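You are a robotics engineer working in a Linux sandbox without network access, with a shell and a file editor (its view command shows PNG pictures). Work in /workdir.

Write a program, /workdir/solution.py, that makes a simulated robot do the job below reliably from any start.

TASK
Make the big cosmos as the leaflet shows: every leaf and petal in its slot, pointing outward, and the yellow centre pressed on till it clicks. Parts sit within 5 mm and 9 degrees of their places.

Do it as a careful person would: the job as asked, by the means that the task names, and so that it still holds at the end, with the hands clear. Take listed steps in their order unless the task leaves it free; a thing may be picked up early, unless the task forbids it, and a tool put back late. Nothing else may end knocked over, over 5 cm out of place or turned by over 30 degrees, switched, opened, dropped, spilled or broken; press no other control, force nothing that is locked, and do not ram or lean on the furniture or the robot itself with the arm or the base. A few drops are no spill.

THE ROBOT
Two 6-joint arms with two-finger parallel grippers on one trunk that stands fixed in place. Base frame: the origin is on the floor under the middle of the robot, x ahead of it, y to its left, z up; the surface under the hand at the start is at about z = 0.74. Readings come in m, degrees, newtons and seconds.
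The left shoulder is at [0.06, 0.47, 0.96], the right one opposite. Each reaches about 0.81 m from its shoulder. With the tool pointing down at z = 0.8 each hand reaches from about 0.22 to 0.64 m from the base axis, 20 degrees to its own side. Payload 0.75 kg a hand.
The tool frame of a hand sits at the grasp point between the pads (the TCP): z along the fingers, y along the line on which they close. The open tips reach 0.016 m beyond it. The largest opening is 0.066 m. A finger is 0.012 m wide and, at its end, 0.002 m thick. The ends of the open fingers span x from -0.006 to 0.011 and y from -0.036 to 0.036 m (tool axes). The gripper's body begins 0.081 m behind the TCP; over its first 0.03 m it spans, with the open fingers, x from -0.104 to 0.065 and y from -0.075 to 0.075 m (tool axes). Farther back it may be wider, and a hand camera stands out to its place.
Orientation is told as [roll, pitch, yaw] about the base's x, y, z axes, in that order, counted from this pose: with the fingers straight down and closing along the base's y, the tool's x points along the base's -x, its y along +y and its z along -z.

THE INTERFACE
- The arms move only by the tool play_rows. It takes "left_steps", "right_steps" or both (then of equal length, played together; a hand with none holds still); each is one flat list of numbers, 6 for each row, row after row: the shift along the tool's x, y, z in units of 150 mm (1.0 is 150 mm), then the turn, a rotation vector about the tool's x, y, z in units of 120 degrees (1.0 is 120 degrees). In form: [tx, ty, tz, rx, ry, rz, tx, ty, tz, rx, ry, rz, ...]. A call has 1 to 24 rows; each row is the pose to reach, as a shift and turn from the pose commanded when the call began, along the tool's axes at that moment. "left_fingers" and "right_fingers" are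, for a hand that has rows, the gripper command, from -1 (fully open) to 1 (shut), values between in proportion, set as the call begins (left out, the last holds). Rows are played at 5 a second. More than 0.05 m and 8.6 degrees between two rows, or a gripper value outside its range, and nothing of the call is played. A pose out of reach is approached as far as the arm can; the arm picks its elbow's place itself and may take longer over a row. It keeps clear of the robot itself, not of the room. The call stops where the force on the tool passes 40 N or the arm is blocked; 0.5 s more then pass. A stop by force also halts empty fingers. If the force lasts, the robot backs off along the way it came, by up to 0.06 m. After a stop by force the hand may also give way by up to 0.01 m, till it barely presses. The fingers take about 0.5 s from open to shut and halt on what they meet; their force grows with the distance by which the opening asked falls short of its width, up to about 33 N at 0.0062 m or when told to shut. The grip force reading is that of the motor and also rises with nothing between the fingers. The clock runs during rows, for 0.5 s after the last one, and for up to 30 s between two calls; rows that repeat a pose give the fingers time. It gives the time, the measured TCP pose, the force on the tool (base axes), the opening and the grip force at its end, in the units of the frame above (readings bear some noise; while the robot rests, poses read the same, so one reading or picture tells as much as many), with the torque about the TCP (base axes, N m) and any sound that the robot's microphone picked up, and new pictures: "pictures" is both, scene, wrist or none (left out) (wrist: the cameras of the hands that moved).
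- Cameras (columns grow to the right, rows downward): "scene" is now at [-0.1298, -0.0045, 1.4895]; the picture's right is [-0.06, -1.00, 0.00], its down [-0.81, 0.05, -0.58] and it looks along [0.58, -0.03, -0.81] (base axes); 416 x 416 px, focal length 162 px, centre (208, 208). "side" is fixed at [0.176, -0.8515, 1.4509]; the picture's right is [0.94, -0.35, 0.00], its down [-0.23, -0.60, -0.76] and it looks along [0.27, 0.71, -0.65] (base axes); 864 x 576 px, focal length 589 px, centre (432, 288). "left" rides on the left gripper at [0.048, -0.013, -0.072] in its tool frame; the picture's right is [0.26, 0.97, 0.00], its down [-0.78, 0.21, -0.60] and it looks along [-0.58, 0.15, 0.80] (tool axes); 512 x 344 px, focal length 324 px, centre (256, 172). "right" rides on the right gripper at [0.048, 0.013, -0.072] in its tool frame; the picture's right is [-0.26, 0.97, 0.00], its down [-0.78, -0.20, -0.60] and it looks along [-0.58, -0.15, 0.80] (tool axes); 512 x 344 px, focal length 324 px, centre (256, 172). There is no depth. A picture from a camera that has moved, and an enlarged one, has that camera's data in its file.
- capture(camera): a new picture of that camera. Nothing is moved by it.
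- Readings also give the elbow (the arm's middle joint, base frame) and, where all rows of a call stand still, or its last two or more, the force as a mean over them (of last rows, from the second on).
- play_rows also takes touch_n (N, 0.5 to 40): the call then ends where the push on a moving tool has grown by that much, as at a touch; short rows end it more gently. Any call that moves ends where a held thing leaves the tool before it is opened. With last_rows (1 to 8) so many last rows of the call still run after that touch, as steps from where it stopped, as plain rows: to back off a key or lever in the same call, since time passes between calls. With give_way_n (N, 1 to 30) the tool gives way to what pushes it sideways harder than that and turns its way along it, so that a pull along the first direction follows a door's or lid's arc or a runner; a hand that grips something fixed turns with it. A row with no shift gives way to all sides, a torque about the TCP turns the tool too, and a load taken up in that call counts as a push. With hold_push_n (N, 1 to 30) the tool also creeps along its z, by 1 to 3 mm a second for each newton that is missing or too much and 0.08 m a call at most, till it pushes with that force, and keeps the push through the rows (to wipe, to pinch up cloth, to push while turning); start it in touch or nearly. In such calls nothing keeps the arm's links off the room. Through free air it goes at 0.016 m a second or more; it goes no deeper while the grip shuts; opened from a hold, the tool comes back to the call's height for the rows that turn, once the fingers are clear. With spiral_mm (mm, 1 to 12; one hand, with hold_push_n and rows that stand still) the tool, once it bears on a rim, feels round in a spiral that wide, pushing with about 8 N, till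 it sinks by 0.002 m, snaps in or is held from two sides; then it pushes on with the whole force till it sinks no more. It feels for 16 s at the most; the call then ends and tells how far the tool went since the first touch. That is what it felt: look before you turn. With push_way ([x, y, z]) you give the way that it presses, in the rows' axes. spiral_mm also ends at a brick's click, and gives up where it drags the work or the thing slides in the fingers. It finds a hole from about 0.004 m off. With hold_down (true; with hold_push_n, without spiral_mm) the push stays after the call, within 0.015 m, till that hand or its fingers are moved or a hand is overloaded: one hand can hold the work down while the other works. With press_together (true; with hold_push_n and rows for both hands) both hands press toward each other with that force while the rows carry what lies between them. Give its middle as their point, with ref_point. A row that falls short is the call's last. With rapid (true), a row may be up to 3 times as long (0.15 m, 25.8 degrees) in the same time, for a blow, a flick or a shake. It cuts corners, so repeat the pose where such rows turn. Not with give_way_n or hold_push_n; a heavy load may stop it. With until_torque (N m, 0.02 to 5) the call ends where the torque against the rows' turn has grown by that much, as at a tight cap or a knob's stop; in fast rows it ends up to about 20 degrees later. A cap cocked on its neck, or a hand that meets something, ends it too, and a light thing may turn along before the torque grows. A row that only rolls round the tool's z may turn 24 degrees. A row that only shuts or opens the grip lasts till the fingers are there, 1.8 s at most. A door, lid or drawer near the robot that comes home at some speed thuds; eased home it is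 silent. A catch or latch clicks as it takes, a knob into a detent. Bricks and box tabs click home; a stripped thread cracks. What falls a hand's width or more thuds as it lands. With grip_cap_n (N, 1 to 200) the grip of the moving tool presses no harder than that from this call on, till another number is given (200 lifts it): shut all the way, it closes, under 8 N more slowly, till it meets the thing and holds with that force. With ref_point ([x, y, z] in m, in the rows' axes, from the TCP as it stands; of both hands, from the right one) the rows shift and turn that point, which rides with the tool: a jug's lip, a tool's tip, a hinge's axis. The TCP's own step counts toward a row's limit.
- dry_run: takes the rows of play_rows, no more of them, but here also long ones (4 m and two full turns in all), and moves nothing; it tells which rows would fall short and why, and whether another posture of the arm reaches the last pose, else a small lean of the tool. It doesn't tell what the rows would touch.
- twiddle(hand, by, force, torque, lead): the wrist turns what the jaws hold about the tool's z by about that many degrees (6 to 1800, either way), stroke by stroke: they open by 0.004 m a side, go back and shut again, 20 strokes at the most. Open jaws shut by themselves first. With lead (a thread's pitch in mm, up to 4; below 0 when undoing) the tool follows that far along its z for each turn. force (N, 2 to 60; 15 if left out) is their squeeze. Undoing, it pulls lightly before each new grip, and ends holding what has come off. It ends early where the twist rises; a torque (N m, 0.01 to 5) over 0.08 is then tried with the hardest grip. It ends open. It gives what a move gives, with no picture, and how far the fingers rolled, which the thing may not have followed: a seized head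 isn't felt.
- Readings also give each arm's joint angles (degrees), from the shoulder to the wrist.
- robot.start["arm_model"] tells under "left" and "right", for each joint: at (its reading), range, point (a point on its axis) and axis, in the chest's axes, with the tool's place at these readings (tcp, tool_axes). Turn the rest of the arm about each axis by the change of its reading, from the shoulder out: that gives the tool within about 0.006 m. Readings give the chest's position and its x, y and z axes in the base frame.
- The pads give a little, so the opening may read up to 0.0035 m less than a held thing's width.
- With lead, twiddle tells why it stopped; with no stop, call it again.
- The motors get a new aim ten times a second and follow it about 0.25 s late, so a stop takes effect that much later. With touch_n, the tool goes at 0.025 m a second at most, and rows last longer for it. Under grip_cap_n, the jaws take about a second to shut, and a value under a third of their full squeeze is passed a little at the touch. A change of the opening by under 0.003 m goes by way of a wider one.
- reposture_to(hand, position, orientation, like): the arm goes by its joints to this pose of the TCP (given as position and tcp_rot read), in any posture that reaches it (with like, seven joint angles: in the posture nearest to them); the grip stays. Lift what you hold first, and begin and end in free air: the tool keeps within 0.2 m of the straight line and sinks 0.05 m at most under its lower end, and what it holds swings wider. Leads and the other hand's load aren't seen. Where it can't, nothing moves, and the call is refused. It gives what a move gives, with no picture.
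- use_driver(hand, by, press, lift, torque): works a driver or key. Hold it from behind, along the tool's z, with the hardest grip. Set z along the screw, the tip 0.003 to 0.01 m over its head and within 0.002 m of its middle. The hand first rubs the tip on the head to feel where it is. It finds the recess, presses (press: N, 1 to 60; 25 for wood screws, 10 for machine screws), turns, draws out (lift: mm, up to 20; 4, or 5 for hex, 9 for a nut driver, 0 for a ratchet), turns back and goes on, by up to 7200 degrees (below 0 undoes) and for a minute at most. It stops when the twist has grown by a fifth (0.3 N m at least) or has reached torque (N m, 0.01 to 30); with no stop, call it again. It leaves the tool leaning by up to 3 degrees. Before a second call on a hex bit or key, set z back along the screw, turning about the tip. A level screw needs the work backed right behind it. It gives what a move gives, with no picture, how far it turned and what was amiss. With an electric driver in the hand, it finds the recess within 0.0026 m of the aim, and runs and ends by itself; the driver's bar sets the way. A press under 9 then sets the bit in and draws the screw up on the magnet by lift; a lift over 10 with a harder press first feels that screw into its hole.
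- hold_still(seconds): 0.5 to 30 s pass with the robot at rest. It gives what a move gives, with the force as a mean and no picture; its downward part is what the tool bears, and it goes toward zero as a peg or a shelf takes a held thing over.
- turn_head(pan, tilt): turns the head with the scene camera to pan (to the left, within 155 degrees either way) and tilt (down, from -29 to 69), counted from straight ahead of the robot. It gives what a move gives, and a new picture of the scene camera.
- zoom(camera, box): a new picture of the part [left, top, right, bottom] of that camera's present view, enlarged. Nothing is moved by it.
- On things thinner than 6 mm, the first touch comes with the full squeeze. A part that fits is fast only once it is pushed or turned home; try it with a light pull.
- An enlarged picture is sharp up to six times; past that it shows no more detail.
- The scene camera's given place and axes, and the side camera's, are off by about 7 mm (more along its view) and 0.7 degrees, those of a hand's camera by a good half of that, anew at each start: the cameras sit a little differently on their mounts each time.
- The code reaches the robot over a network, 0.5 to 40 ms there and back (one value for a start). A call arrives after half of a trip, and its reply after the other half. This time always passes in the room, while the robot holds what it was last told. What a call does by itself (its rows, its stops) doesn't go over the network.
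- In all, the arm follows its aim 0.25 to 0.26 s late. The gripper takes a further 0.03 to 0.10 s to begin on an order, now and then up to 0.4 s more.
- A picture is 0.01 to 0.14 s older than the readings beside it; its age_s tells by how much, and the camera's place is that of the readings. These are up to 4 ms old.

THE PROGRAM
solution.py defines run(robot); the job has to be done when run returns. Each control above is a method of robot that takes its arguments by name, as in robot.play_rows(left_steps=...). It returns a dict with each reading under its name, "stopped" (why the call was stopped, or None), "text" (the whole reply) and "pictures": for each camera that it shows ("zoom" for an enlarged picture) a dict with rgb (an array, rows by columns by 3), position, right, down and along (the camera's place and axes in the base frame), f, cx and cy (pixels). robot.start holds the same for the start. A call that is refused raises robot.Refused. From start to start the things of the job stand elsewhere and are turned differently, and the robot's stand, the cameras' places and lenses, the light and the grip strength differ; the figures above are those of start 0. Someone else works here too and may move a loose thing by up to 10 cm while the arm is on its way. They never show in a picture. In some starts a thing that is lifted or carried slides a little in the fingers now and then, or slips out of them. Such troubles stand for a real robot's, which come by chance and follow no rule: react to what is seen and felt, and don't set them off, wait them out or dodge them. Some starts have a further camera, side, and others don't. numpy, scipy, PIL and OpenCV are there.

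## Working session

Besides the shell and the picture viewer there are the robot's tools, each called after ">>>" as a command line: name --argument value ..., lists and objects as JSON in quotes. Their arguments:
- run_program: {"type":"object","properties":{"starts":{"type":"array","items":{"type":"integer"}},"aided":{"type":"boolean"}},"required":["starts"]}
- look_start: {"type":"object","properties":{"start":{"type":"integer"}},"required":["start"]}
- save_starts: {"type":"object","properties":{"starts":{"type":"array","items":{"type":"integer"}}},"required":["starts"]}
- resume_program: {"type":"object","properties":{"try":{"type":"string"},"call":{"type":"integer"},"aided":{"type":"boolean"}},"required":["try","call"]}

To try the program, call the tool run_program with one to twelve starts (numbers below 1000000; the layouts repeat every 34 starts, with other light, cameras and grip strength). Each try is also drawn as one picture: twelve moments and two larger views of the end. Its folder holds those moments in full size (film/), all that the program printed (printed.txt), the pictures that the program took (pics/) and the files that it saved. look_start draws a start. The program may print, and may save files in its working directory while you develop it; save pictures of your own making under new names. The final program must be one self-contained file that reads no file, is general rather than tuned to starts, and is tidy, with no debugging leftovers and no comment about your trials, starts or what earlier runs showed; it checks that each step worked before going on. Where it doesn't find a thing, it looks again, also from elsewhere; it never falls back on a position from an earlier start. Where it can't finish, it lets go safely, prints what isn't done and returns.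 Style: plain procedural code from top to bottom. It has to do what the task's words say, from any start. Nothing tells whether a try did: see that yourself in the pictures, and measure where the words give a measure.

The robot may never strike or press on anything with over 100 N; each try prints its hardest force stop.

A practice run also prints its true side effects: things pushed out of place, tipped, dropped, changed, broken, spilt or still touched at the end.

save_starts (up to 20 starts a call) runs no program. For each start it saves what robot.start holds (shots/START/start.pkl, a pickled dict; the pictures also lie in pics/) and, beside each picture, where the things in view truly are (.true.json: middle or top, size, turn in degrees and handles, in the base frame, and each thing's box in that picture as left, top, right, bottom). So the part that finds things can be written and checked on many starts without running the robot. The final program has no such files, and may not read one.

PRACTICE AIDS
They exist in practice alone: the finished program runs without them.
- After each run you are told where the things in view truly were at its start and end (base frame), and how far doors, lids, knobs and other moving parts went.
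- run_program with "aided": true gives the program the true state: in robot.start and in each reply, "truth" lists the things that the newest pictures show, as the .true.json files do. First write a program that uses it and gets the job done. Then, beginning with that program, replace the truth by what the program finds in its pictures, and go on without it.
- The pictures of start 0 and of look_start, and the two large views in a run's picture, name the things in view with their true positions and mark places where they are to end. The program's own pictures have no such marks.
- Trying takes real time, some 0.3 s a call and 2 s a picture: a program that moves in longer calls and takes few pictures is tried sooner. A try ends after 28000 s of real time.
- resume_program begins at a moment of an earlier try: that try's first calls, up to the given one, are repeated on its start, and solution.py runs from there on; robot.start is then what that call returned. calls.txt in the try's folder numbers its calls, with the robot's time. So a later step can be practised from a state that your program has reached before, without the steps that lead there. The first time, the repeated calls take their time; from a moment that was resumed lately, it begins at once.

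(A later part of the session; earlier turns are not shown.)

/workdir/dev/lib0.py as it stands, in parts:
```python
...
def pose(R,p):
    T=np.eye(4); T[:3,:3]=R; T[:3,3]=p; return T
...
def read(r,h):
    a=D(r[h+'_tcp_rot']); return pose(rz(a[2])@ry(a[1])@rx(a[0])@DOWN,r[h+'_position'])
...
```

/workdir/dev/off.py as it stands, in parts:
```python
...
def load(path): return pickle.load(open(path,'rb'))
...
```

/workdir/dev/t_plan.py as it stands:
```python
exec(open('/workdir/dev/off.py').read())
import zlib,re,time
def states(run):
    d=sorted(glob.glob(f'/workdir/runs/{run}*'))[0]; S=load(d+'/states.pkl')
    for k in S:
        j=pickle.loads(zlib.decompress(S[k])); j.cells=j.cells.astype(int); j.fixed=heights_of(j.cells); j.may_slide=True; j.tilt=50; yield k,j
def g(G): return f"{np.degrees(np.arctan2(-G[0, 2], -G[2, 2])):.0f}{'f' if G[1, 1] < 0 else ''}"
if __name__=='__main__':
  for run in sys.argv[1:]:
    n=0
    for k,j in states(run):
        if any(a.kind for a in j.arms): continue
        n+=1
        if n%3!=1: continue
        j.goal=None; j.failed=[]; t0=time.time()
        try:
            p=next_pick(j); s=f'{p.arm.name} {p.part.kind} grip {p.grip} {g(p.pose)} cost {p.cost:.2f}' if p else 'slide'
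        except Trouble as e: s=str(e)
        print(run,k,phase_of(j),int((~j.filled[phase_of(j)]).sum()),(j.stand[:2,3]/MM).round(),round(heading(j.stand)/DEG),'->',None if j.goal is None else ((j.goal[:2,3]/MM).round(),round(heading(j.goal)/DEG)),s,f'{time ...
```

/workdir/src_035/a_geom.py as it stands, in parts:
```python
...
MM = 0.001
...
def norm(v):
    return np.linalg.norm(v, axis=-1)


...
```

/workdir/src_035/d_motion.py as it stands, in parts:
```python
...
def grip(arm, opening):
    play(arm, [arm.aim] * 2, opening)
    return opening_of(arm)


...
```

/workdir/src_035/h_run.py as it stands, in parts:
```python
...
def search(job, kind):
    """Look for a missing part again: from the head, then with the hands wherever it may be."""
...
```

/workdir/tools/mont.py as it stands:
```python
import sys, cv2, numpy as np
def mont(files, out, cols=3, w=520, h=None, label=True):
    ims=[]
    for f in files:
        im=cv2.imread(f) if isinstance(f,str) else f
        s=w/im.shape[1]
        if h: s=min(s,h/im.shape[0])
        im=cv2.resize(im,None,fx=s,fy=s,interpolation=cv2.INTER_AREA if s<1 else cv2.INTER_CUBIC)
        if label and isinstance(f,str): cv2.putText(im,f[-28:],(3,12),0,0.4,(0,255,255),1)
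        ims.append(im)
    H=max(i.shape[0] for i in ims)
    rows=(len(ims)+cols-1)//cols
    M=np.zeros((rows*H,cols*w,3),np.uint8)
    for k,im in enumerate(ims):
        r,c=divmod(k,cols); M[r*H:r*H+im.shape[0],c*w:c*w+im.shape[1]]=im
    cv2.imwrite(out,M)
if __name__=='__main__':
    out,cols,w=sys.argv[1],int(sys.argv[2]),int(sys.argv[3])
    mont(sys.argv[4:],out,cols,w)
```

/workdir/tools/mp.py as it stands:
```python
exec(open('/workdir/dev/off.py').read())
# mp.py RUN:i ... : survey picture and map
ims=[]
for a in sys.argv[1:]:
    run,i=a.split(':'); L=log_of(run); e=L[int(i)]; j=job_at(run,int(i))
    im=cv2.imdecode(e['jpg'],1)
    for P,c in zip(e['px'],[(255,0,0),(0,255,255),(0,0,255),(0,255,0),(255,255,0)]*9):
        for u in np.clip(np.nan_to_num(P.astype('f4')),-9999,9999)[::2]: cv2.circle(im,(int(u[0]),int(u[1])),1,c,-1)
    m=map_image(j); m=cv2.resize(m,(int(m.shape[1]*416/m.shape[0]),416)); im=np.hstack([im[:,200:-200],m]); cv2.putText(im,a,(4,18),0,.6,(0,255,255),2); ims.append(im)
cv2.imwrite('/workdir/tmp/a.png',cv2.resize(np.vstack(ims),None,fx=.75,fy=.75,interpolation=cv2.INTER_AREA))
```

```bash
cd /workdir; python tools/mp.py 035_start31:55 035_start31:79 035_start31:85; cp tmp/a.png tmp/b.png; cat tools/sl.py; python tools/sl.py 035_start31 56,57 2 512
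```

```text
import sys,pickle,cv2,numpy as np,glob
sys.path.insert(0,'/workdir/tools')
from mont import mont
# usage: sl.py run selection(tags, numbers or a:b) cols width [x]
L=pickle.load(open(sorted(glob.glob(f'/workdir/runs/{sys.argv[1]}*/log.pkl'))[0],'rb')); sel=sys.argv[2].split(','); ims=[]
for i,e in enumerate(L):
    if any((':' in s and int(s.split(':')[0])<=i<int(s.split(':')[1])) or s==e['tag'] or s==str(i) for s in sel):
        im=cv2.imdecode(e['jpg'],1); k=int(sys.argv[4])/im.shape[1]; im=cv2.resize(im,None,fx=k,fy=k,interpolation=cv2.INTER_CUBIC)
        if len(sys.argv)<6:
            for P,c in zip(e['px'],[(255,0,0),(0,255,255),(0,0,255),(0,255,0),(255,255,0)]*9):
                for u in np.clip(np.nan_to_num(P.astype('f4'))*k,-9999,9999): cv2.circle(im,(int(u[0]),int(u[1])),1,c,-1)
        cv2.putText(im,f"{i} {e['tag']}",(4,18),0,.6,(0,255,255),2); ims.append(im)
mont(ims,'/workdir/tmp/a.png',int(sys.argv[3]),int(sys.argv[4]))
```

View /workdir/tmp/b.png

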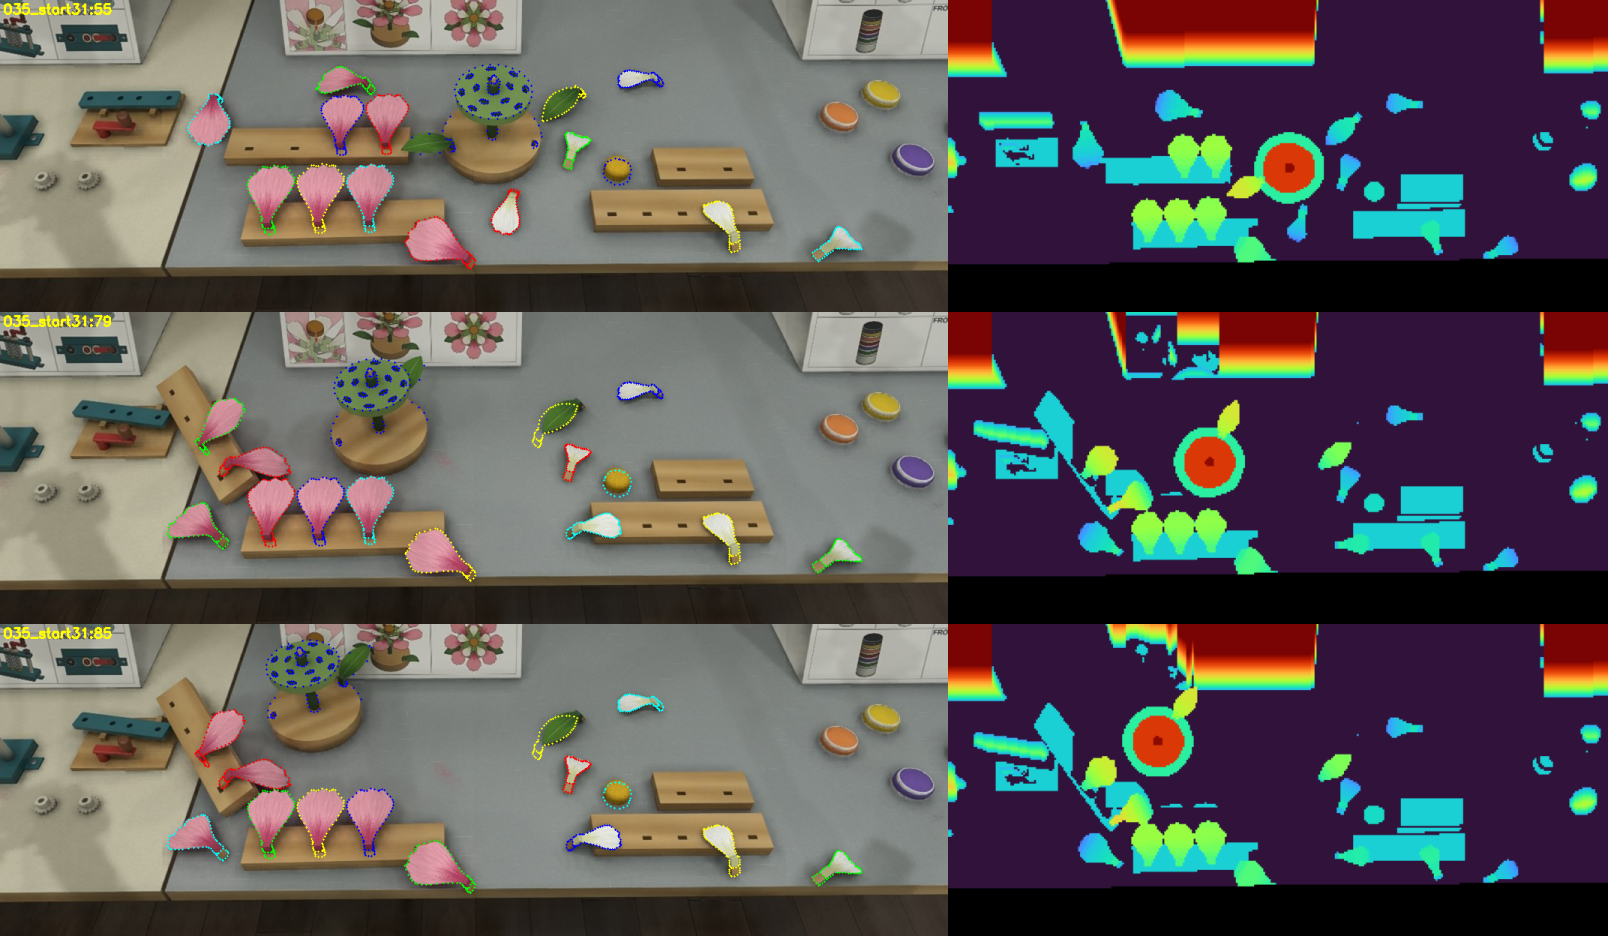

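View /workdir/tmp/a.png

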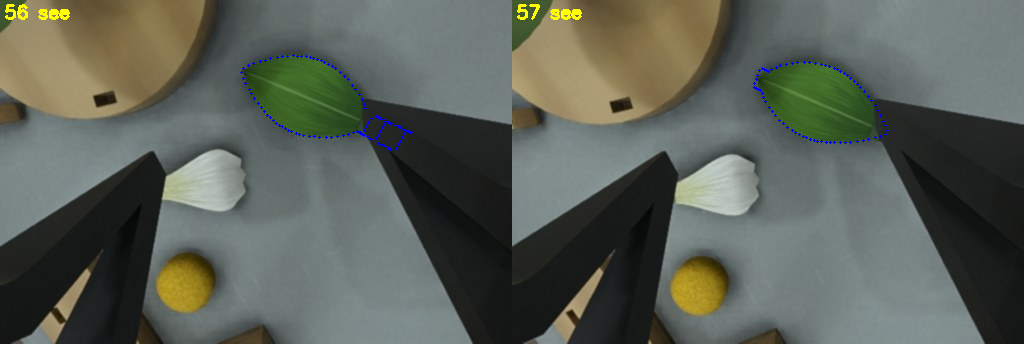

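```bash
cd /workdir; python tools/mp.py 035_start31:71; sed -n 20,60p dev/off.py; cat dev/dbg.py
```

```text
    im=cv2.applyColorMap(np.clip(((H-TABLE)/.16)**.6*255,0,255).astype('u1'),cv2.COLORMAP_TURBO); im[job.cells==VOID]=0
    return cv2.resize(im[::-1,::-1],None,fx=k,fy=k,interpolation=cv2.INTER_NEAREST)[25*k:-25*k,50*k:-50*k].copy()
def log_of(run): return pickle.load(open(sorted(glob.glob(f'/workdir/runs/{run}*/log.pkl'))[0],'rb'))
def rebuilt(L,i,opening=None):
    e=L[i]; rgb=cv2.imdecode(e['jpg'],1)[...,::-1]
    tint=e.get('tint') if e['tool'] is not None else tint_of(rgb[:,624:1248])
    if tint is None:
        mount=inv(e['tool'])@e['T']; same=[h['tint'] for h in L if 'tint' in h and h['tool'] is not None and norm((inv(h['tool'])@h['T']-mount)[:3,3])<1e-4]
        tint=same[0] if same else tint_of(rgb)
    T=e['T']; v=make_view(dict(rgb=rgb,right=T[:3,0],down=T[:3,1],along=T[:3,2],position=T[:3,3],f=e['f'],cx=e['centre'][0],cy=e['centre'][1]),tint)
    v.rgb=rgb.astype('f4'); v.tool=e['tool']
    if v.tool is None: return v
    o=opening or e.get('opening',.066)
    return hide(v,[carry(v.tool,(FINGER+[0,o/2,0])*[1,s,1]) for s in (1,-1)],int(v.f/130))
def pose_from(e,kind,k=0):
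    rim=RIMS[kind]; P=segments([(a,b,3) for half in (rim,rim*[1,-1,1]) for a,b in zip(half,half[1:])])[0]
    u=e['px'][k].astype('f8')[-len(P):]; K=np.array([[e['f'],0,e['centre'][0]],[0,e['f'],e['centre'][1]],[0,0,1.]])
    ok,r,t=cv2.solvePnP(P,u,K,None,flags=cv2.SOLVEPNP_SQPNP); r,t=cv2.solvePnPRefineLM(P,u,K,None,r,t)
    T=np.eye(4); T[:3,:3]=cv2.Rodrigues(r)[0]; T[:3,3]=t[:,0]; return e['T']@T
def job_at(run,i):
    job=Record(**pickle.loads(log_of(run)[i]['job'])); job.arms=fake_job().arms; job.failed=[]; job.fixed=heights_of(job.cells); return job


import pickle, time
np.set_printoptions(precision=1, suppress=True, linewidth=170)
LOG = []
KIND = {"large petal": "large", "small petal": "small", "crepe leaf": "leaf"}
def show(step): return np.r_[step[:3] / MM, step[3:] / DEG].round(1)
def true_pose(t):
    if t["name"] == "flower stand": return shift(t["centre"][0], t["centre"][1], TABLE + STAND_H) @ turn("z", t["yaw"] * DEG)
    return shift(*t["centre"]) @ turn("z", t["yaw"] * DEG) @ turn("y", t["tilt"] * DEG) @ shift(-(t["size"][0] / 2 - HALF_X), 0, -t["size"][2] / 2)
def save(name="log.pkl"): pickle.dump(LOG, open(name, "wb"))
def paint(view, sets, k=1.5):
    im = cv2.resize(np.clip(view.rgb[..., ::-1], 0, 255).astype("u1"), None, fx=k, fy=k, interpolation=cv2.INTER_CUBIC)
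    for P, c in zip(sets, [(255, 0, 0), (0, 255, 255), (0, 0, 255), (0, 255, 0), (255, 255, 0)] * 19):
        for u in np.clip(project(view, P) * k, -9999, 9999): cv2.circle(im, (int(u[0]), int(u[1])), 1, c, -1)
    return im
def outline(view, kind, T): return carry(T, part_edges(kind, (inv(T) @ view.T)[:3, 3])[0])
```

View /workdir/tmp/a.png

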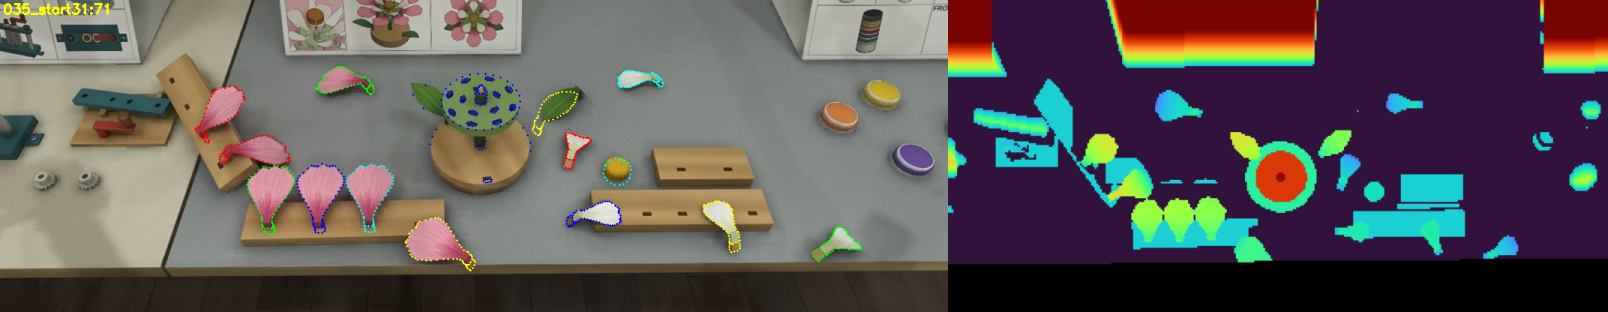

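```bash
cd /workdir; grep -A2 'TAKE left large \[496' runs/035_start31/dev.txt | cut -c1-700; python tools/sl.py 035_start31 64:69 3 512
```

```text
[593s/351] TAKE left large [496. 134.] up[-5  0 99] grip0 -0[-5.5  0.  18. ] askew8 cost2.37 w0.558 stand #63 0.85 [-2.6 -4.9  0.1  0.1] tw[2.2 0.8 4.1] see #64 [0.91, 0.58] [-0.  1.  4.  0. -1.  0.] fol #65 0.89 [-2.  1. -4. -0.  2. -0.] fol #66 0.98 [ 1.  0. -2.  0. -1.  0.] at [0.1 0.2 1.4] shut12.0 held #67 0.52 10[-10.1  -1.4  29.4] d [-8.8  6.3 10.3 -9.1]    @228
[635s/385] SET DOWN risk0.0 held #68 0.6  d [-3.7 -0.7 -2.5 -4.8]  
      [[ ["stopped in row 5 (left hand): the force on the tool changed by as much as was asked; the commanded pose now lies on the row's line, as far along as the tool got"] aim [-20.3  43.9  83.4  11.6  78.5  32.2] lag [ 0.5  1.4  0.5  0.  -2.2 -0.5] sag [ 0.1 -0.7  0.4  0.4 -1.3 -0.5] ]] [450. 375. 741.] -60  @237
```

View /workdir/tmp/a.png

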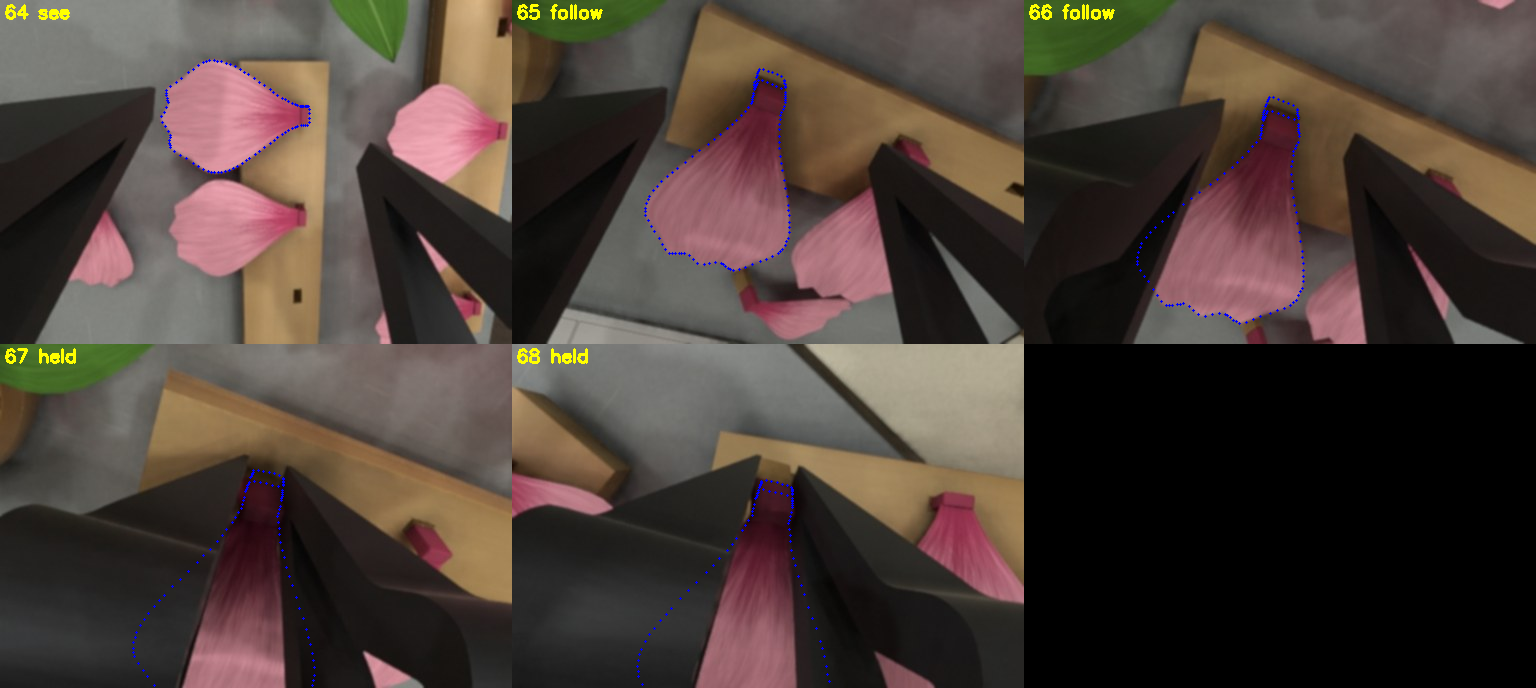

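```bash
cd /workdir; cat > tools/rackp.py <<'EOF'
import re,glob,sys,numpy as np
rows=[]
for d in sorted(glob.glob('/workdir/runs/0[23]*')):
    try: t=open(d+'/dev.txt').read()
    except: continue
    for s in re.split(r'\n(?=\[\d+s/)',t):
        m=re.search(r'TAKE (\w+) (\w+) \[.*?\] up\[(.*?)\] grip(\d+) (\S+?)\[.*?askew(\d+).*?shut([\d.]+) .*?held #(\d+) ([\d.]+) .*? d \[(.*?)\]',s,re.S)
        if not m: continue
        up=[int(x) for x in re.findall(r'-?\d+',m[3])]
        if up[2]>=98 and m[2]!='centre':
            dd=np.array([float(x) for x in re.findall(r'-?[\d.]+',m[10])])
            rows.append((d[-12:],m[2],m[5],int(m[6]),float(m[7]),int(m[8]),float(m[9]),dd))
print(len(rows))
import collections
print(collections.Counter((r[2],r[3]) for r in rows))
for r in rows:
    if r[3] or r[4]>11.4 or r[6]<0.7 or np.linalg.norm(r[7][:3])>4: print(r)
print(np.percentile([r[4] for r in rows],[1,10,50,90,99]),np.percentile([r[6] for r in rows],[1,5,10,50]))
EOF
python tools/rackp.py
```

```text
255
Counter({('-14', 0): 134, ('-24', 0): 54, ('-7', 0): 25, ('-34', 0): 17, ('-34', 8): 7, ('-0', 0): 3, ('12f', 0): 3, ('-14', 8): 2, ('5f', 8): 2, ('5f', 0): 2, ('20f', 0): 1, ('-0f', 8): 1, ('-14f', 0): 1, ('-7', 8): 1, ('-24f', 0): 1, ('-0', 8): 1})
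('s/026_start1', 'large', '-14', 0, 11.0, 98, 0.88, array([10.1, -0.2, -1.1, 24.8]))
('s/026_start1', 'large', '-0', 0, 10.9, 154, 0.64, array([ 1.4, -0.9, -5.3, -1.7]))
('/026_start10', 'large', '-14', 8, 11.1, 62, 0.49, array([-3.3,  2.8,  3.7, -5.1]))
('/026_start10', 'large', '-34', 8, 11.0, 151, 0.66, array([-0.8,  0.7, -1.2, -2.5]))
('s/026_start5', 'leaf', '20f', 0, 39.1, 61, 0.86, array([0.5, 1. , 0.5, 0.1]))
('s/026_start5', 'small', '-34', 8, 11.0, 115, 0.79, array([-4.1, -0. , -2.3,  2.7]))
('s/026_start8', 'large', '-14', 0, 11.5, 55, 0.88, array([ 1.5, -0.7, -1.9,  0.5]))
('s/026_start8', 'large', '-14', 0, 10.9, 60, 0.65, array([ 1.7, -0.4, -1.9,  1.4]))
('s/026_start8', 'large', '-14', 0, 11.6, 138, 1.0, array([ 2.1, -0.3, -2. ,  1. ]))
('s/026_start9', 'small', '-14', 0, 11.3, 238, 0.59, array([ 3.4,  0.4, -2.8,  3.1]))
('/027_start11', 'leaf', '5f', 8, 40.0, 5, 0.9, array([ 0.9, -3.7, -0.4,  0.6]))
('/027_start11', 'large', '-24', 0, 11.8, 138, 0.9, array([ 1.9,  0.2, -0.1, -0.2]))
('/027_start12', 'leaf', '5f', 0, 39.4, 7, 0.89, array([ 0.1, -0.2, -1.4, -0.3]))
('/027_start12', 'leaf', '5f', 8, 39.0, 23, 0.87, array([ 0.7,  1.1, -1.7,  0.7]))
('/027_start13', 'large', '-14', 0, 12.8, 139, 1.0, array([ 2.8, -0. , -0.1,  0.5]))
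('s/027_start3', 'leaf', '12f', 0, 39.5, 5, 0.88, array([-0.6, -0.1, -0.5, -0.5]))
('s/027_start4', 'large', '-24', 0, 10.9, 57, 0.58, array([ 2. ,  0.4, -3.2,  1.9]))
('s/027_start4', 'large', '-24', 0, 11.2, 117, 0.67, array([ 0.6, -0.3, -1.2,  0. ]))
('/028_start34', 'leaf', '12f', 0, 39.1, 8, 0.89, array([ 0.4, -0. , -0.4,  0.4]))
('/028_start35', 'large', '-0', 0, 10.6, 168, 0.6, array([-0.9, -0.2, -0.7, -0.3]))
('/028_start38', 'large', '-0f', 8, 11.2, 59, 0.84, array([ 2.5,  0.2, -1.3,  3.2]))
('/028_start39', 'leaf', '12f', 0, 39.3, 7, 0.86, array([ 0.6, -0.8, -0.2,  0.9]))
('/028_start39', 'large', '-14', 0, 11.6, 129, 0.97, array([ 2. ,  0.2, -1.7,  0.7]))
('/028_start39', 'small', '-34', 8, 11.1, 243, 0.93, array([-0.4, -0.3,  0.5, -2.5]))
('/028_start40', 'large', '-14', 0, 11.6, 293, 0.81, array([ 0.2, -0.2, -0.6, -0.3]))
('/028_start40', 'large', '-0', 0, 10.9, 377, 0.44, array([ 0.1,  0. , -0.4,  0.9]))
('/028_start50', 'large', '-14', 0, 11.0, 76, 0.64, array([ 0.5,  0.3, -1.6, -0.5]))
('/028_start51', 'large', '-14', 0, 11.8, 274, 0.94, array([ 1.1, -0.7, -0.4,  0.3]))
('/028_start52', 'large', '-14', 0, 12.0, 33, 0.95, array([ 1.3, -0.3, -1.4,  0.7]))
('/028_start52', 'large', '-34', 8, 10.9, 73, 0.92, array([-0.1, -0.2, -0.1, -1.3]))
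('/031_start37', 'leaf', '5f', 0, 39.3, 5, 0.87, array([-0.3, -0.4, -1. , -0.4]))
('/031_start41', 'large', '-14', 0, 11.6, 88, 1.0, array([ 1.6,  0.1, -2.2,  0.8]))
('/031_start45', 'large', '-14', 0, 13.0, 115, 0.9, array([ 2.3, -0.8, -3. ,  0.9]))
('/031_start47', 'large', '-7', 8, 12.1, 183, 0.97, array([ 0.5, -1. , -1.2, -0.5]))
('/031_start49', 'large', '-14', 0, 12.1, 124, 0.94, array([ 1.1,  0. , -0.7,  0.3]))
('/031_start49', 'large', '-24', 0, 10.8, 158, 0.69, array([ 0.1,  0. ,  1. , -1.1]))
('/031_start74', 'large', '-14', 0, 11.5, 98, 0.97, array([ 0.9, -0.3, -0.5, -0.2]))
('/031_start74', 'large', '-14', 0, 11.5, 159, 0.97, array([ 1.4, -0.2, -0.7,  0.3]))
('/031_start84', 'large', '-14', 0, 11.1, 112, 0.69, array([ 0.5,  0.2, -1.9, -0.5]))
('/031_start84', 'large', '-24', 0, 11.0, 183, 0.5, array([ 6.2,  1.4, -2.6,  5.9]))
('/031_start84', 'large', '-14', 0, 10.9, 209, 0.77, array([15. , -1. , -5.2, 42.2]))
('/031_start84', 'small', '-34', 8, 11.1, 294, 0.94, array([-0.8, -0.1,  1.3, -1.4]))
('/031_start86', 'small', '-34', 8, 11.3, 231, 0.83, array([-1. ,  0.2,  2. , -2.9]))
('/035_start20', 'large', '-14', 0, 10.9, 80, 0.59, array([ 7.8,  0.4, -1.3,  8.9]))
('/035_start20', 'large', '-34', 8, 11.1, 176, 0.9, array([-0. ,  0.8,  1.4, -2. ]))
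('/035_start21', 'large', '-14', 0, 12.4, 197, 0.86, array([ 1.2, -0.1, -0.8,  0.4]))
('/035_start21', 'large', '-14', 0, 11.9, 231, 1.0, array([ 1.9, -0.3, -1.6,  0.8]))
('/035_start22', 'large', '-14', 0, 12.3, 5, 0.92, array([ 1.9,  0.3, -1.8,  1. ]))
('/035_start22', 'large', '-14', 0, 12.9, 58, 1.0, array([ 1.5,  0.7, -0.9,  0. ]))
('/035_start22', 'large', '-14', 0, 11.5, 63, 0.95, array([ 0.8,  0.5, -0.6,  0.4]))
('/035_start22', 'large', '-14', 0, 11.6, 141, 0.6, array([-0.5, -2.3,  4.5, -0.4]))
('/035_start23', 'large', '-14', 0, 11.5, 50, 0.86, array([ 1.8, -0. , -1.7,  0.5]))
('/035_start23', 'large', '-14', 0, 11.6, 138, 0.97, array([ 1.5,  0.2, -1.2,  0.5]))
('/035_start24', 'large', '-14', 8, 11.4, 87, 0.73, array([-2.9, -0.7,  2.3, -3.1]))
('/035_start24', 'large', '-34', 0, 10.9, 126, 0.61, array([ 1.9, -0.3, -2.3,  0.2]))
('/035_start28', 'large', '-14', 0, 11.6, 62, 1.0, array([ 1. , -0.4, -1. ,  0.2]))
('/035_start28', 'large', '-7', 0, 12.6, 146, 0.91, array([ 1.5,  0.8, -0. , -0.1]))
('/035_start31', 'large', '-0', 8, 12.0, 67, 0.52, array([-8.8,  6.3, 10.3, -9.1]))
[10.6   10.7   11.    11.6   39.346] [0.5108 0.657  0.774  0.94  ]
```

```bash
cd /workdir; cut -c1-400 runs/035_start25/dev.txt | grep -v '^ *PUSH' | tail -27; python tools/mp.py 035_start25:285 035_start25:288
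```

```text
[2003s/1250] SET DOWN risk0.0 held #266 0.96  d [ 0.3  0.1 -0.2  0.1]  
      [[ ["stopped in row 5 (right hand): the force on the tool changed by as much as was asked; the commanded pose now lies on the row's line, as far along as the tool got"] aim [ -0.3  17.7 135.9  31.9  30.1  59. ] lag [-0.1  0.7 -0.3  0.6 -1.1 -1.3] sag [-0.1 -0.9  0.1  0.3 -0.2 -0.5] ]] [ 350. -425.  742.] 90  @852
[2031s/1269] TAKE right small [ 350. -425.] up[-52   0  85] grip4 -14[-2.4  0.  20. ] askew0 cost0.11 w0.315 see #267 [0.98] [16.  1. 10.  2. -1.  1.] fol #268 0.96 [-3. -3. -3. -1. -0. -0.] fol #269 0.88 [-0.  0. -1.  0.  0.  0.] at [ 0.3 -0.4 -0.2] shut11.0 held #270 0.88 -16[-1.5 -0.2 18.1] d [ 0.6  0.2 -2.5  1.8]    @865
[2053s/1292] INSERT small 4 w0.532 held #271 0.82  d [-0.2  0.4  0.4 -0.6]  stand #272 0.66 [3.9 2.5 9.5 0.8] tw[ 4.7  0.9 -2.2] held #273 0.79  d [ 0.6  0.3 -0.9  0.8]  stand #275 0.66 [-0.3  0.6  0.2 -0.4]  
[2120s/1332] SURVEY #285 stand [418. -51.] 101 ce0.93  @909
[2128s/1332] TAKE right centre [ 681. -155.] up[ 0  0 99] grip14 -39[2.4 1.4 4. ] askew0 cost1.82 w0.557 see #286 [0.83] [-15.   7.  -3.   0.   0.   0.] 
      [[ [] aim [28.6 51.  74.2 -0.3 11.  -2.7] lag [ 0.  -0.3  0.2  3.2 -0.7 -2.6] sag [-0.1 -1.   0.8  0.3 -0.9  0. ] ]] 
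  !! the centre part was lost from sight [0.83] {'stand': 0.89, 'part': 0.24, 'track': 1.62} #287
[2157s/1361] SURVEY #288 stand [418. -51.] 101 ce0.98  @922
[2165s/1361] SLIDE to [461. -75.] 163 stand #289 0.71 [-1.1 -3.2 -4.6  0.1] tw[ 4.6  0.6 -2.2] stand #290 0.73 [ 2.2  3.2  5.9 -0.2] tw[ 4.8  0.4 -2.2] at [-0.5 -0.1  0.1] shut15.4 
[2220s/1398] SURVEY #291 stand [462. -75.] 160 ce0.98  @941
[2226s/1398] SLIDE to [473. -96.] -100 stand #292 0.72 [-9.7 -0.  -6.7  0.4] tw[ 4.6  0.2 -1.8] stand #293 0.64 [0.5 5.6 7.8 0.1] tw[ 4.4  0.4 -1.8] at [ 0.2 -1.5 -0.7] shut15.6 
[2293s/1442] SURVEY #294 stand [473. -95.] -104 ce0.98  @964
[2298s/1442] SLIDE to [ 479. -112.] 5 stand #295 0.52 [-9.8  0.6 -7.8  0.1] tw[ 4.8 -0.2 -1.9] stand #296 0.52 [3.2 2.9 8.8 0. ] tw[ 4.9  0.1 -2. ] at [ 0.1 -1.2 -0.9] shut15.6 
[2350s/1482] SURVEY #297 stand [ 478. -108.] -8 ce0.98  @986
[2354s/1482] SLIDE to [ 482. -138.] 80 stand #298 0.64 [-10.5   0.8  -7.6   0.2] tw[ 5.1  0.1 -1.8] stand #299 0.67 [3.4 2.2 7.5 0.2] tw[ 5.1  0.5 -2. ] at [0.3 0.4 0.2] shut15.5 
[2402s/1515] SURVEY #300 stand [ 480. -137.] 80 ce0.98  @1005
[2407s/1515] SLIDE to [481. -50.] 57 stand #301 0.69 [-4.9  4.4  6.2  0.2] tw[ 3.9  0.6 -1.6] stand #302 0.62 [ -6.9  -4.3 -13.6   0.2] tw[ 4.5 -0.  -2. ] at [-0.4 -0.6 -1.2] shut15.6 
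[2463s/1553] SURVEY #303 stand [482. -52.] 56 ce0.98  @1025
[2469s/1553] SLIDE to [462.  23.] 82 stand #304 0.61 [-7.4  3.4  2.8  0.5] tw[ 3.8  0.9 -1.8] stand #305 0.55 [0.  2.5 0.9 0.3] tw[ 4.   1.3 -2.1] 
  !! something is in the right hand's way [] {'stand': 0.55, 'part': 0.4, 'track': 1.23} #306at [-1.3 -1.6 -3.8] 
[2512s/1588] SURVEY #307 stand [477. -56.] 54 ce0.98  @1042
[2517s/1588] SLIDE to [440.  14.] 29 stand #308 0.55 [-5.  -5.   1.1 -3.1] tw[ 5.   0.2 -1.7] stand #309 0.67 [-3.9 -2.8 -8.8 -0.5] tw[ 4.5  0.1 -1.5] at [ 0.6 -0.5 -1.2] shut15.3 
[2584s/1630] SURVEY #310 stand [439.  11.] 31 ce0.98  @1063
[2591s/1630] SLIDE to [458. 104.] 26 stand #311 0.66 [1.3 4.7 0.9 0.3] tw[ 3.  -1.4 -1.5] stand #312 0.61 [-0.6 -0.4 -0.1 -0.2] tw[ 2.8 -1.5 -1.4] at [-0.2  0.2 -0.8] shut15.4 
[2649s/1667] SURVEY #313 stand [452. 106.] 18 ce0.98
[2649s/1667] END 
```

```bash
cd /workdir; cp tmp/a.png tmp/b.png; python tools/sl.py 035_start25 286,287 2 512; grep -n 'SURVEY' runs/035_start25/dev.txt | cut -c1-140 | head -12; grep -c . runs/035_start25/calls.txt; sed -n 909,921p runs/035_start25/calls.txt | cut -c1-200
```

```text
2:[48s/10] SURVEY #0 stand [513.  13.] -176 le0.95 le0.93 la1.02 la0.97 la0.95 la0.94 la0.94 la0.94 la0.93 la0.88 sm0.96 sm0.95 sm0.95 sm0.9
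4:[151s/64] SURVEY #3 stand [493. 119.] -115 le0.94 le0.92 la1.02 la0.97 la0.96 la0.95 la0.95 la0.93 la0.93 la0.70 sm0.97 sm0.97 sm0.95 sm0.
15:[458s/267] SURVEY #49 stand [493. 119.] -115 la1.01 la0.97 la0.94 la0.94 la0.93 la0.93 la0.91 la0.81 sm0.97 sm0.96 sm0.94 sm0.93 sm0.92 c
22:[682s/398] SURVEY #63 stand [389.  58.] -116 la0.97 la0.97 la0.95 la0.95 la0.94 la0.94 la0.93 la0.83 sm0.97 sm0.97 sm0.96 sm0.95 sm0.92 c
48:[1249s/764] SURVEY #165 stand [389.  57.] -115 sm0.96 sm0.96 sm0.94 sm0.94 sm0.93 ce0.87  @512
56:[1454s/894] SURVEY #180 stand [419. -48.] -108 sm0.98 sm0.96 sm0.95 sm0.94 sm0.94 ce0.93  @578
76:[1863s/1150] SURVEY #244 stand [418. -52.] 101 sm0.97 sm0.96 ce0.93  @779
79:[1900s/1176] SURVEY #249 stand [418. -52.] 101 sm0.96 sm0.92 ce0.93  @796
91:[2120s/1332] SURVEY #285 stand [418. -51.] 101 ce0.93  @909
95:[2157s/1361] SURVEY #288 stand [418. -51.] 101 ce0.98  @922
97:[2220s/1398] SURVEY #291 stand [462. -75.] 160 ce0.98  @941
99:[2293s/1442] SURVEY #294 stand [473. -95.] -104 ce0.98  @964
1084
909 1332.2 s zoom
910 1344.1 s play_rows
911 1345.5 s play_rows
912 1345.5 s capture
913 1351.1 s play_rows
914 1352.4 s play_rows
915 1352.4 s capture
916 1354.0 s play_rows
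917 1359.4 s play_rows
918 1360.7 s play_rows
919 1360.7 s zoom
920 1360.8 s zoom
921 1360.8 s zoom
```

View /workdir/tmp/b.png

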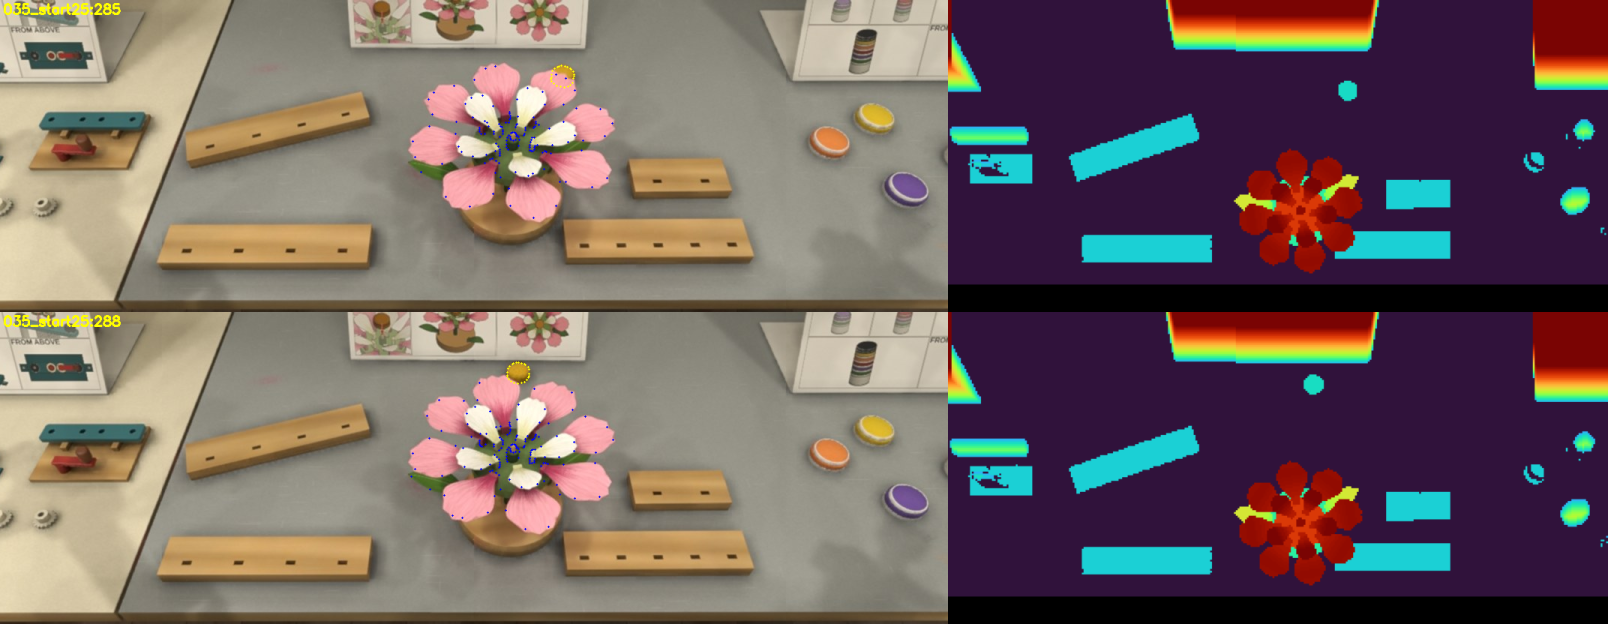

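View /workdir/tmp/a.png

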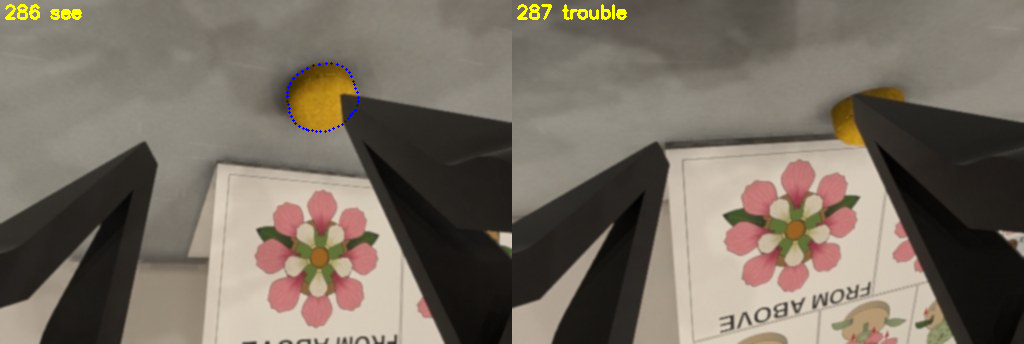

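```bash
cd /workdir; cat > tmp/t8.py <<'EOF'
exec(open('/workdir/dev/t_plan.py').read().split("if __name__")[0])
s=load('/workdir/shots/0/start.pkl') if glob.glob('/workdir/shots/0/start.pkl') else load(glob.glob('/workdir/shots/*/start.pkl')[0])
for j in s['arm_model']['right']['joints'] if 'joints' in s['arm_model']['right'] else [s['arm_model']['right']]: print(j)
for k,j in states('035_start25'):
    if k in (909,922):
        p=j.parts[0]; a=j.arms[1]; print(k,p.pose[:3,3]/MM,a.offset/MM,norm((p.pose[:3,3]+a.offset-a.shoulder)[:2]), j.arms[0].offset/MM)
EOF
python tmp/t8.py
```

```text
{'at': [43.04, 16.87, 0.0, 81.05, 0.03, 83.03, 42.75], 'range': [[-175.0, 175.0], [-104.0, 70.0], [0.0, 0.0], [2.0, 178.0], [-175.0, 175.0], [-105.0, 126.0], [-175.0, 175.0]], 'point': [[0.06, -0.47, -0.0481], [0.06, -0.47, 0.0], [0.06, -0.47, 0.0], [0.1653, -0.3717, 0.2698], [0.3101, -0.2365, 0.2423], [0.3824, -0.1689, 0.2285], [0.3811, -0.17, 0.1238]], 'axis': [[0.0, 0.0, 1.0], [-0.6825, 0.7309, 0.0], [0.0, 0.0, 0.0], [-0.6825, 0.7309, 0.0], [0.7239, 0.676, -0.1377], [-0.6824, 0.7309, 0.0006], [-0.0125, -0.0108, -0.9999]], 'slides': [False, False, False, False, False, False, False], 'tcp': [0.38, -0.1711, 0.0288], 'tool_axes': [[-0.9999, -0.0041, 0.0117], [-0.0043, 0.9999, -0.0108], [-0.0117, -0.0108, -0.9999]]}
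909 [ 680.7 -154.5  740.5] [-6.4  5.9 -0.1] 0.693235149659761 [-12.1   3.9   0.2]
922 [720.7 -79.3 740.9] [-6.4  5.9 -0.1] 0.7651678533259325 [-12.1   3.9   0.2]
```

```bash
cd /workdir; for s in 21 23 25 26 28 29; do echo "== $s"; grep -B2 "in the right hand's way" runs/035_start$s/dev.txt | grep -v '^--' | grep -v SURVEY | grep -E 'TAKE|SLIDE|!!|\[\[' | cut -c1-420; done
```

```text
== 21
[787s/499] TAKE right leaf [ 507. -476.] up[-44  66  59] grip8 -34[-1.5  0.  20. ] askew0 cost2.57 w0.504 see #60 [1.02] [-2. -4. -4.  0.  1. -0.] fol #61 0.89 [-1.  2. -2. -0.  0. -0.] fol #62 0.89 [-0. -0.  0. -0.  0.  0.] 
  !! something is in the right hand's way [1.02] {'stand': 0.98, 'part': 0.89, 'track': 2.71} #63at [-1.9 -4.5 -5.1] 
== 23
[1747s/1105] SLIDE to [529. -66.] 56 stand #232 0.78 [-3.1  0.6 -3.7 -0.1] tw[-4.1  0.6  2.1] stand #233 0.69 [ -2.1  -2.5 -11.7  -0.3] tw[-4.4 -0.6  2.5] 
  !! something is in the right hand's way [1.01] {'stand': 0.69, 'part': 0.15, 'track': 1.44} #234at [-1.2 -4.6 -8.4] 
== 25
[1866s/1150] TAKE right small [ 299. -296.] up[-70   4  70] grip8 -34[-1.5  0.  20. ] askew10 cost0.40 w0.258 see #245 [1.0, 0.27] [-6. -9. -4.  2.  1.  2.] fol #246 0.84 [ 2.  5. -1.  0.  0.  0.] fol #247 0.87 [-0.  1.  1.  0. -1. -0.] 
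  !! something is in the right hand's way [1.0, 0.27] {'stand': 0.91, 'part': 0.87, 'track': 1.74} #248at [-2.2 -0.8 -3.3] 
[2469s/1553] SLIDE to [462.  23.] 82 stand #304 0.61 [-7.4  3.4  2.8  0.5] tw[ 3.8  0.9 -1.8] stand #305 0.55 [0.  2.5 0.9 0.3] tw[ 4.   1.3 -2.1] 
  !! something is in the right hand's way [] {'stand': 0.55, 'part': 0.4, 'track': 1.23} #306at [-1.3 -1.6 -3.8] 
== 26
[143s/52] TAKE right leaf [ 393. -214.] up[-40  -2  91] grip59 12f[33.  0. 37.] askew0 cost0.46 w0.579 see #4 [0.98] [-19.  10.  -0.   4.   3.  -4.] fol #5 0.69 [ 2. -6. -1. -2. -1.  0.] fol #6 0.92 [-0. -1. -1.  0. -0.  0.] 
  !! something is in the right hand's way [0.98] {'stand': 1.0, 'part': 0.92, 'track': 2.77} #7at [-1.6 -0.4 -4. ] 
[1952s/1236] SLIDE to [475.  12.] 144 stand #265 0.72 [-0.5  2.3  1.7  0.4] tw[-1.8  0.8 -3.2] stand #266 0.65 [ 0.3 -1.9 -2.1 -0.3] tw[-2.1  1.3 -3.3] 
  !! something is in the right hand's way [0.75] {'stand': 0.65, 'part': 0.32, 'track': 1.02} #267at [-2.5 -2.1 -4.8] 
== 28
[284s/166] TAKE right leaf [ 594. -156.] up[-56   0  82] grip14 -78[ 2.5  0.  18.4] askew0 cost1.31 w0.548 see #26 [0.85] [ 0. -0. -3. -0.  1.  0.] fol #27 0.53 [ 2. -4. -0. -1. -1. -0.] fol #28 0.76 [-0.  0.  1. -1.  2. -3.] 
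  !! something is in the right hand's way [0.85] {'stand': 0.99, 'part': 0.76, 'track': 2.6} #29at [2.9 2.  6.5] 
== 29
[1674s/1096] TAKE right large [400.  50.] up[-45   0  89] grip4 -14[-2.4  0.  20. ] askew0 cost0.32 w0.573 see #198 [0.78] [  7.  -2.   1.  -1.   0. -10.] fol #199 0.94 [-0.  0. -1.  0.  0. -0.] fol #200 0.91 [-0.  0. -0. -0. -0.  0.] 
  !! something is in the right hand's way [0.78] {'stand': 0.92, 'part': 0.91, 'track': 2.05} #201at [-0.7 -2.6 -4.3] 
```

```bash
cd /workdir; python - <<'EOF'
import cv2
a=cv2.imread('runs/035_start24/film.png'); print(a.shape)
import glob; print(sorted(glob.glob('runs/035_start24/film/*')))
EOF
grep -E 'SURVEY|SLIDE' runs/035_start24/dev.txt | cut -c1-120
```

```text
(1000, 1280, 3)
['runs/035_start24/film/00_0s.png', 'runs/035_start24/film/01_53s.png', 'runs/035_start24/film/02_101s.png', 'runs/035_start24/film/03_170s.png', 'runs/035_start24/film/04_237s.png', 'runs/035_start24/film/05_351s.png', 'runs/035_start24/film/06_437s.png', 'runs/035_start24/film/07_605s.png', 'runs/035_start24/film/08_828s.png', 'runs/035_start24/film/09_1029s.png', 'runs/035_start24/film/10_1206s.png', 'runs/035_start24/film/11_1407s.png']
[45s/10] SURVEY #0 stand [573.  19.] -83 le1.03 le0.94 la0.96 la0.95 la0.95 la0.95 la0.94 la0.94 la0.92 la0.92 sm1.00 sm
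[52s/10] SLIDE to [535. -31.] -82 stand #1 0.96 [-7.6  0.4  2.2 -0. ] tw[-0.4  1.8 -2.7] stand #2 0.91 [-0.5  2.5  1.  -
[146s/54] SURVEY #3 stand [533. -29.] -80 le1.03 le0.93 la0.96 la0.95 la0.95 la0.95 la0.94 la0.93 la0.93 la0.90 sm1.00 s
[222s/112] SLIDE to [546. -74.] -8 stand #21 0.98 [0.7 1.8 0.6 0. ] tw[1.4 0.3 0.4] stand #22 0.93 [-1.2  1.2  2.1  0.1]
[294s/148] SURVEY #23 stand [548. -73.] -20 le1.03 la0.95 la0.95 la0.95 la0.95 la0.95 la0.93 la0.92 la0.91 sm1.00 sm1.00
[401s/245] SLIDE to [484.  38.] -10 stand #34 0.96 [-1.1  0.3 -0.   0.1] tw[1.5 0.6 0.4] stand #35 0.92 [-1.1  1.5  0.6 
[494s/275] SURVEY #36 stand [483.  38.] -9 le1.02 la0.97 la0.96 la0.95 la0.95 la0.94 la0.93 la0.93 la0.93 sm1.00 sm1.00 
[684s/392] SURVEY #65 stand [484.  38.] -9 la0.96 la0.96 la0.95 la0.94 la0.94 la0.93 la0.93 la0.87 sm1.00 sm1.00 sm0.99 
[846s/521] SLIDE to [437.  44.] 17 stand #81 0.98 [-1.9 -2.1  2.9 -0. ] tw[-0.6  1.4 -2.6] stand #82 0.93 [-2.9 -1.3  0.
[921s/555] SURVEY #83 stand [435.  47.] 17 la1.00 la0.97 la0.97 la0.97 la0.96 la0.96 la0.95 la0.92 sm1.00 sm0.99 sm0.99 
[1012s/609] SURVEY #90 stand [435.  47.] 17 la0.97 la0.95 la0.95 la0.92 la0.91 la0.87 la0.84 sm1.00 sm1.00 sm0.99 sm0.98
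[1227s/747] SURVEY #128 stand [430.  33.] 17 la0.97 la0.96 la0.96 la0.94 la0.67 sm0.99 sm0.99 sm0.99 sm0.98 sm0.83 ce0.7
[1562s/978] SURVEY #183 stand [430.  33.] 17 la0.95 sm1.00 sm1.00 sm0.99 sm0.98 sm0.78 ce0.74  @625
[1638s/1029] SURVEY #197 stand [430.  33.] 17 sm1.00 sm1.00 sm0.99 sm0.99 sm0.87 ce0.77  @665
[1838s/1159] SLIDE to [454.   3.] -141 stand #234 0.85 [ 2.3  1.  -1.4  0. ] tw[-0.5  1.5 -2.6] stand #235 0.71 [-1.7 -2
[1908s/1207] SURVEY #236 stand [450.   6.] -121 sm0.99 sm0.98 ce0.75  @786
[1987s/1258] SLIDE to [499.   5.] 174 stand #252 0.73 [ -8.6 -11.7   2.3  -0.1] tw[-1.4  2.8 -2.7] stand #253 0.67 [-3.6
[2045s/1300] SURVEY #254 stand [493.   7.] -176 sm0.99 ce0.74  @850
[2116s/1347] SURVEY #267 stand [493.   7.] -175 ce0.75  @887
[2198s/1406] SURVEY #278 stand [493.   7.] -176 
```

```bash
cd /workdir; python tools/mp.py 035_start24:236 035_start24:254 035_start24:278; grep 'SLIDE to \[499' runs/035_start24/dev.txt | cut -c1-300
```

```text
[1987s/1258] SLIDE to [499.   5.] 174 stand #252 0.73 [ -8.6 -11.7   2.3  -0.1] tw[-1.4  2.8 -2.7] stand #253 0.67 [-3.6 -1.1 -1.6  1. ] tw[-2.9  2.9 -2. ] at [-0.1  0.5 -0.7] shut15.6 
```

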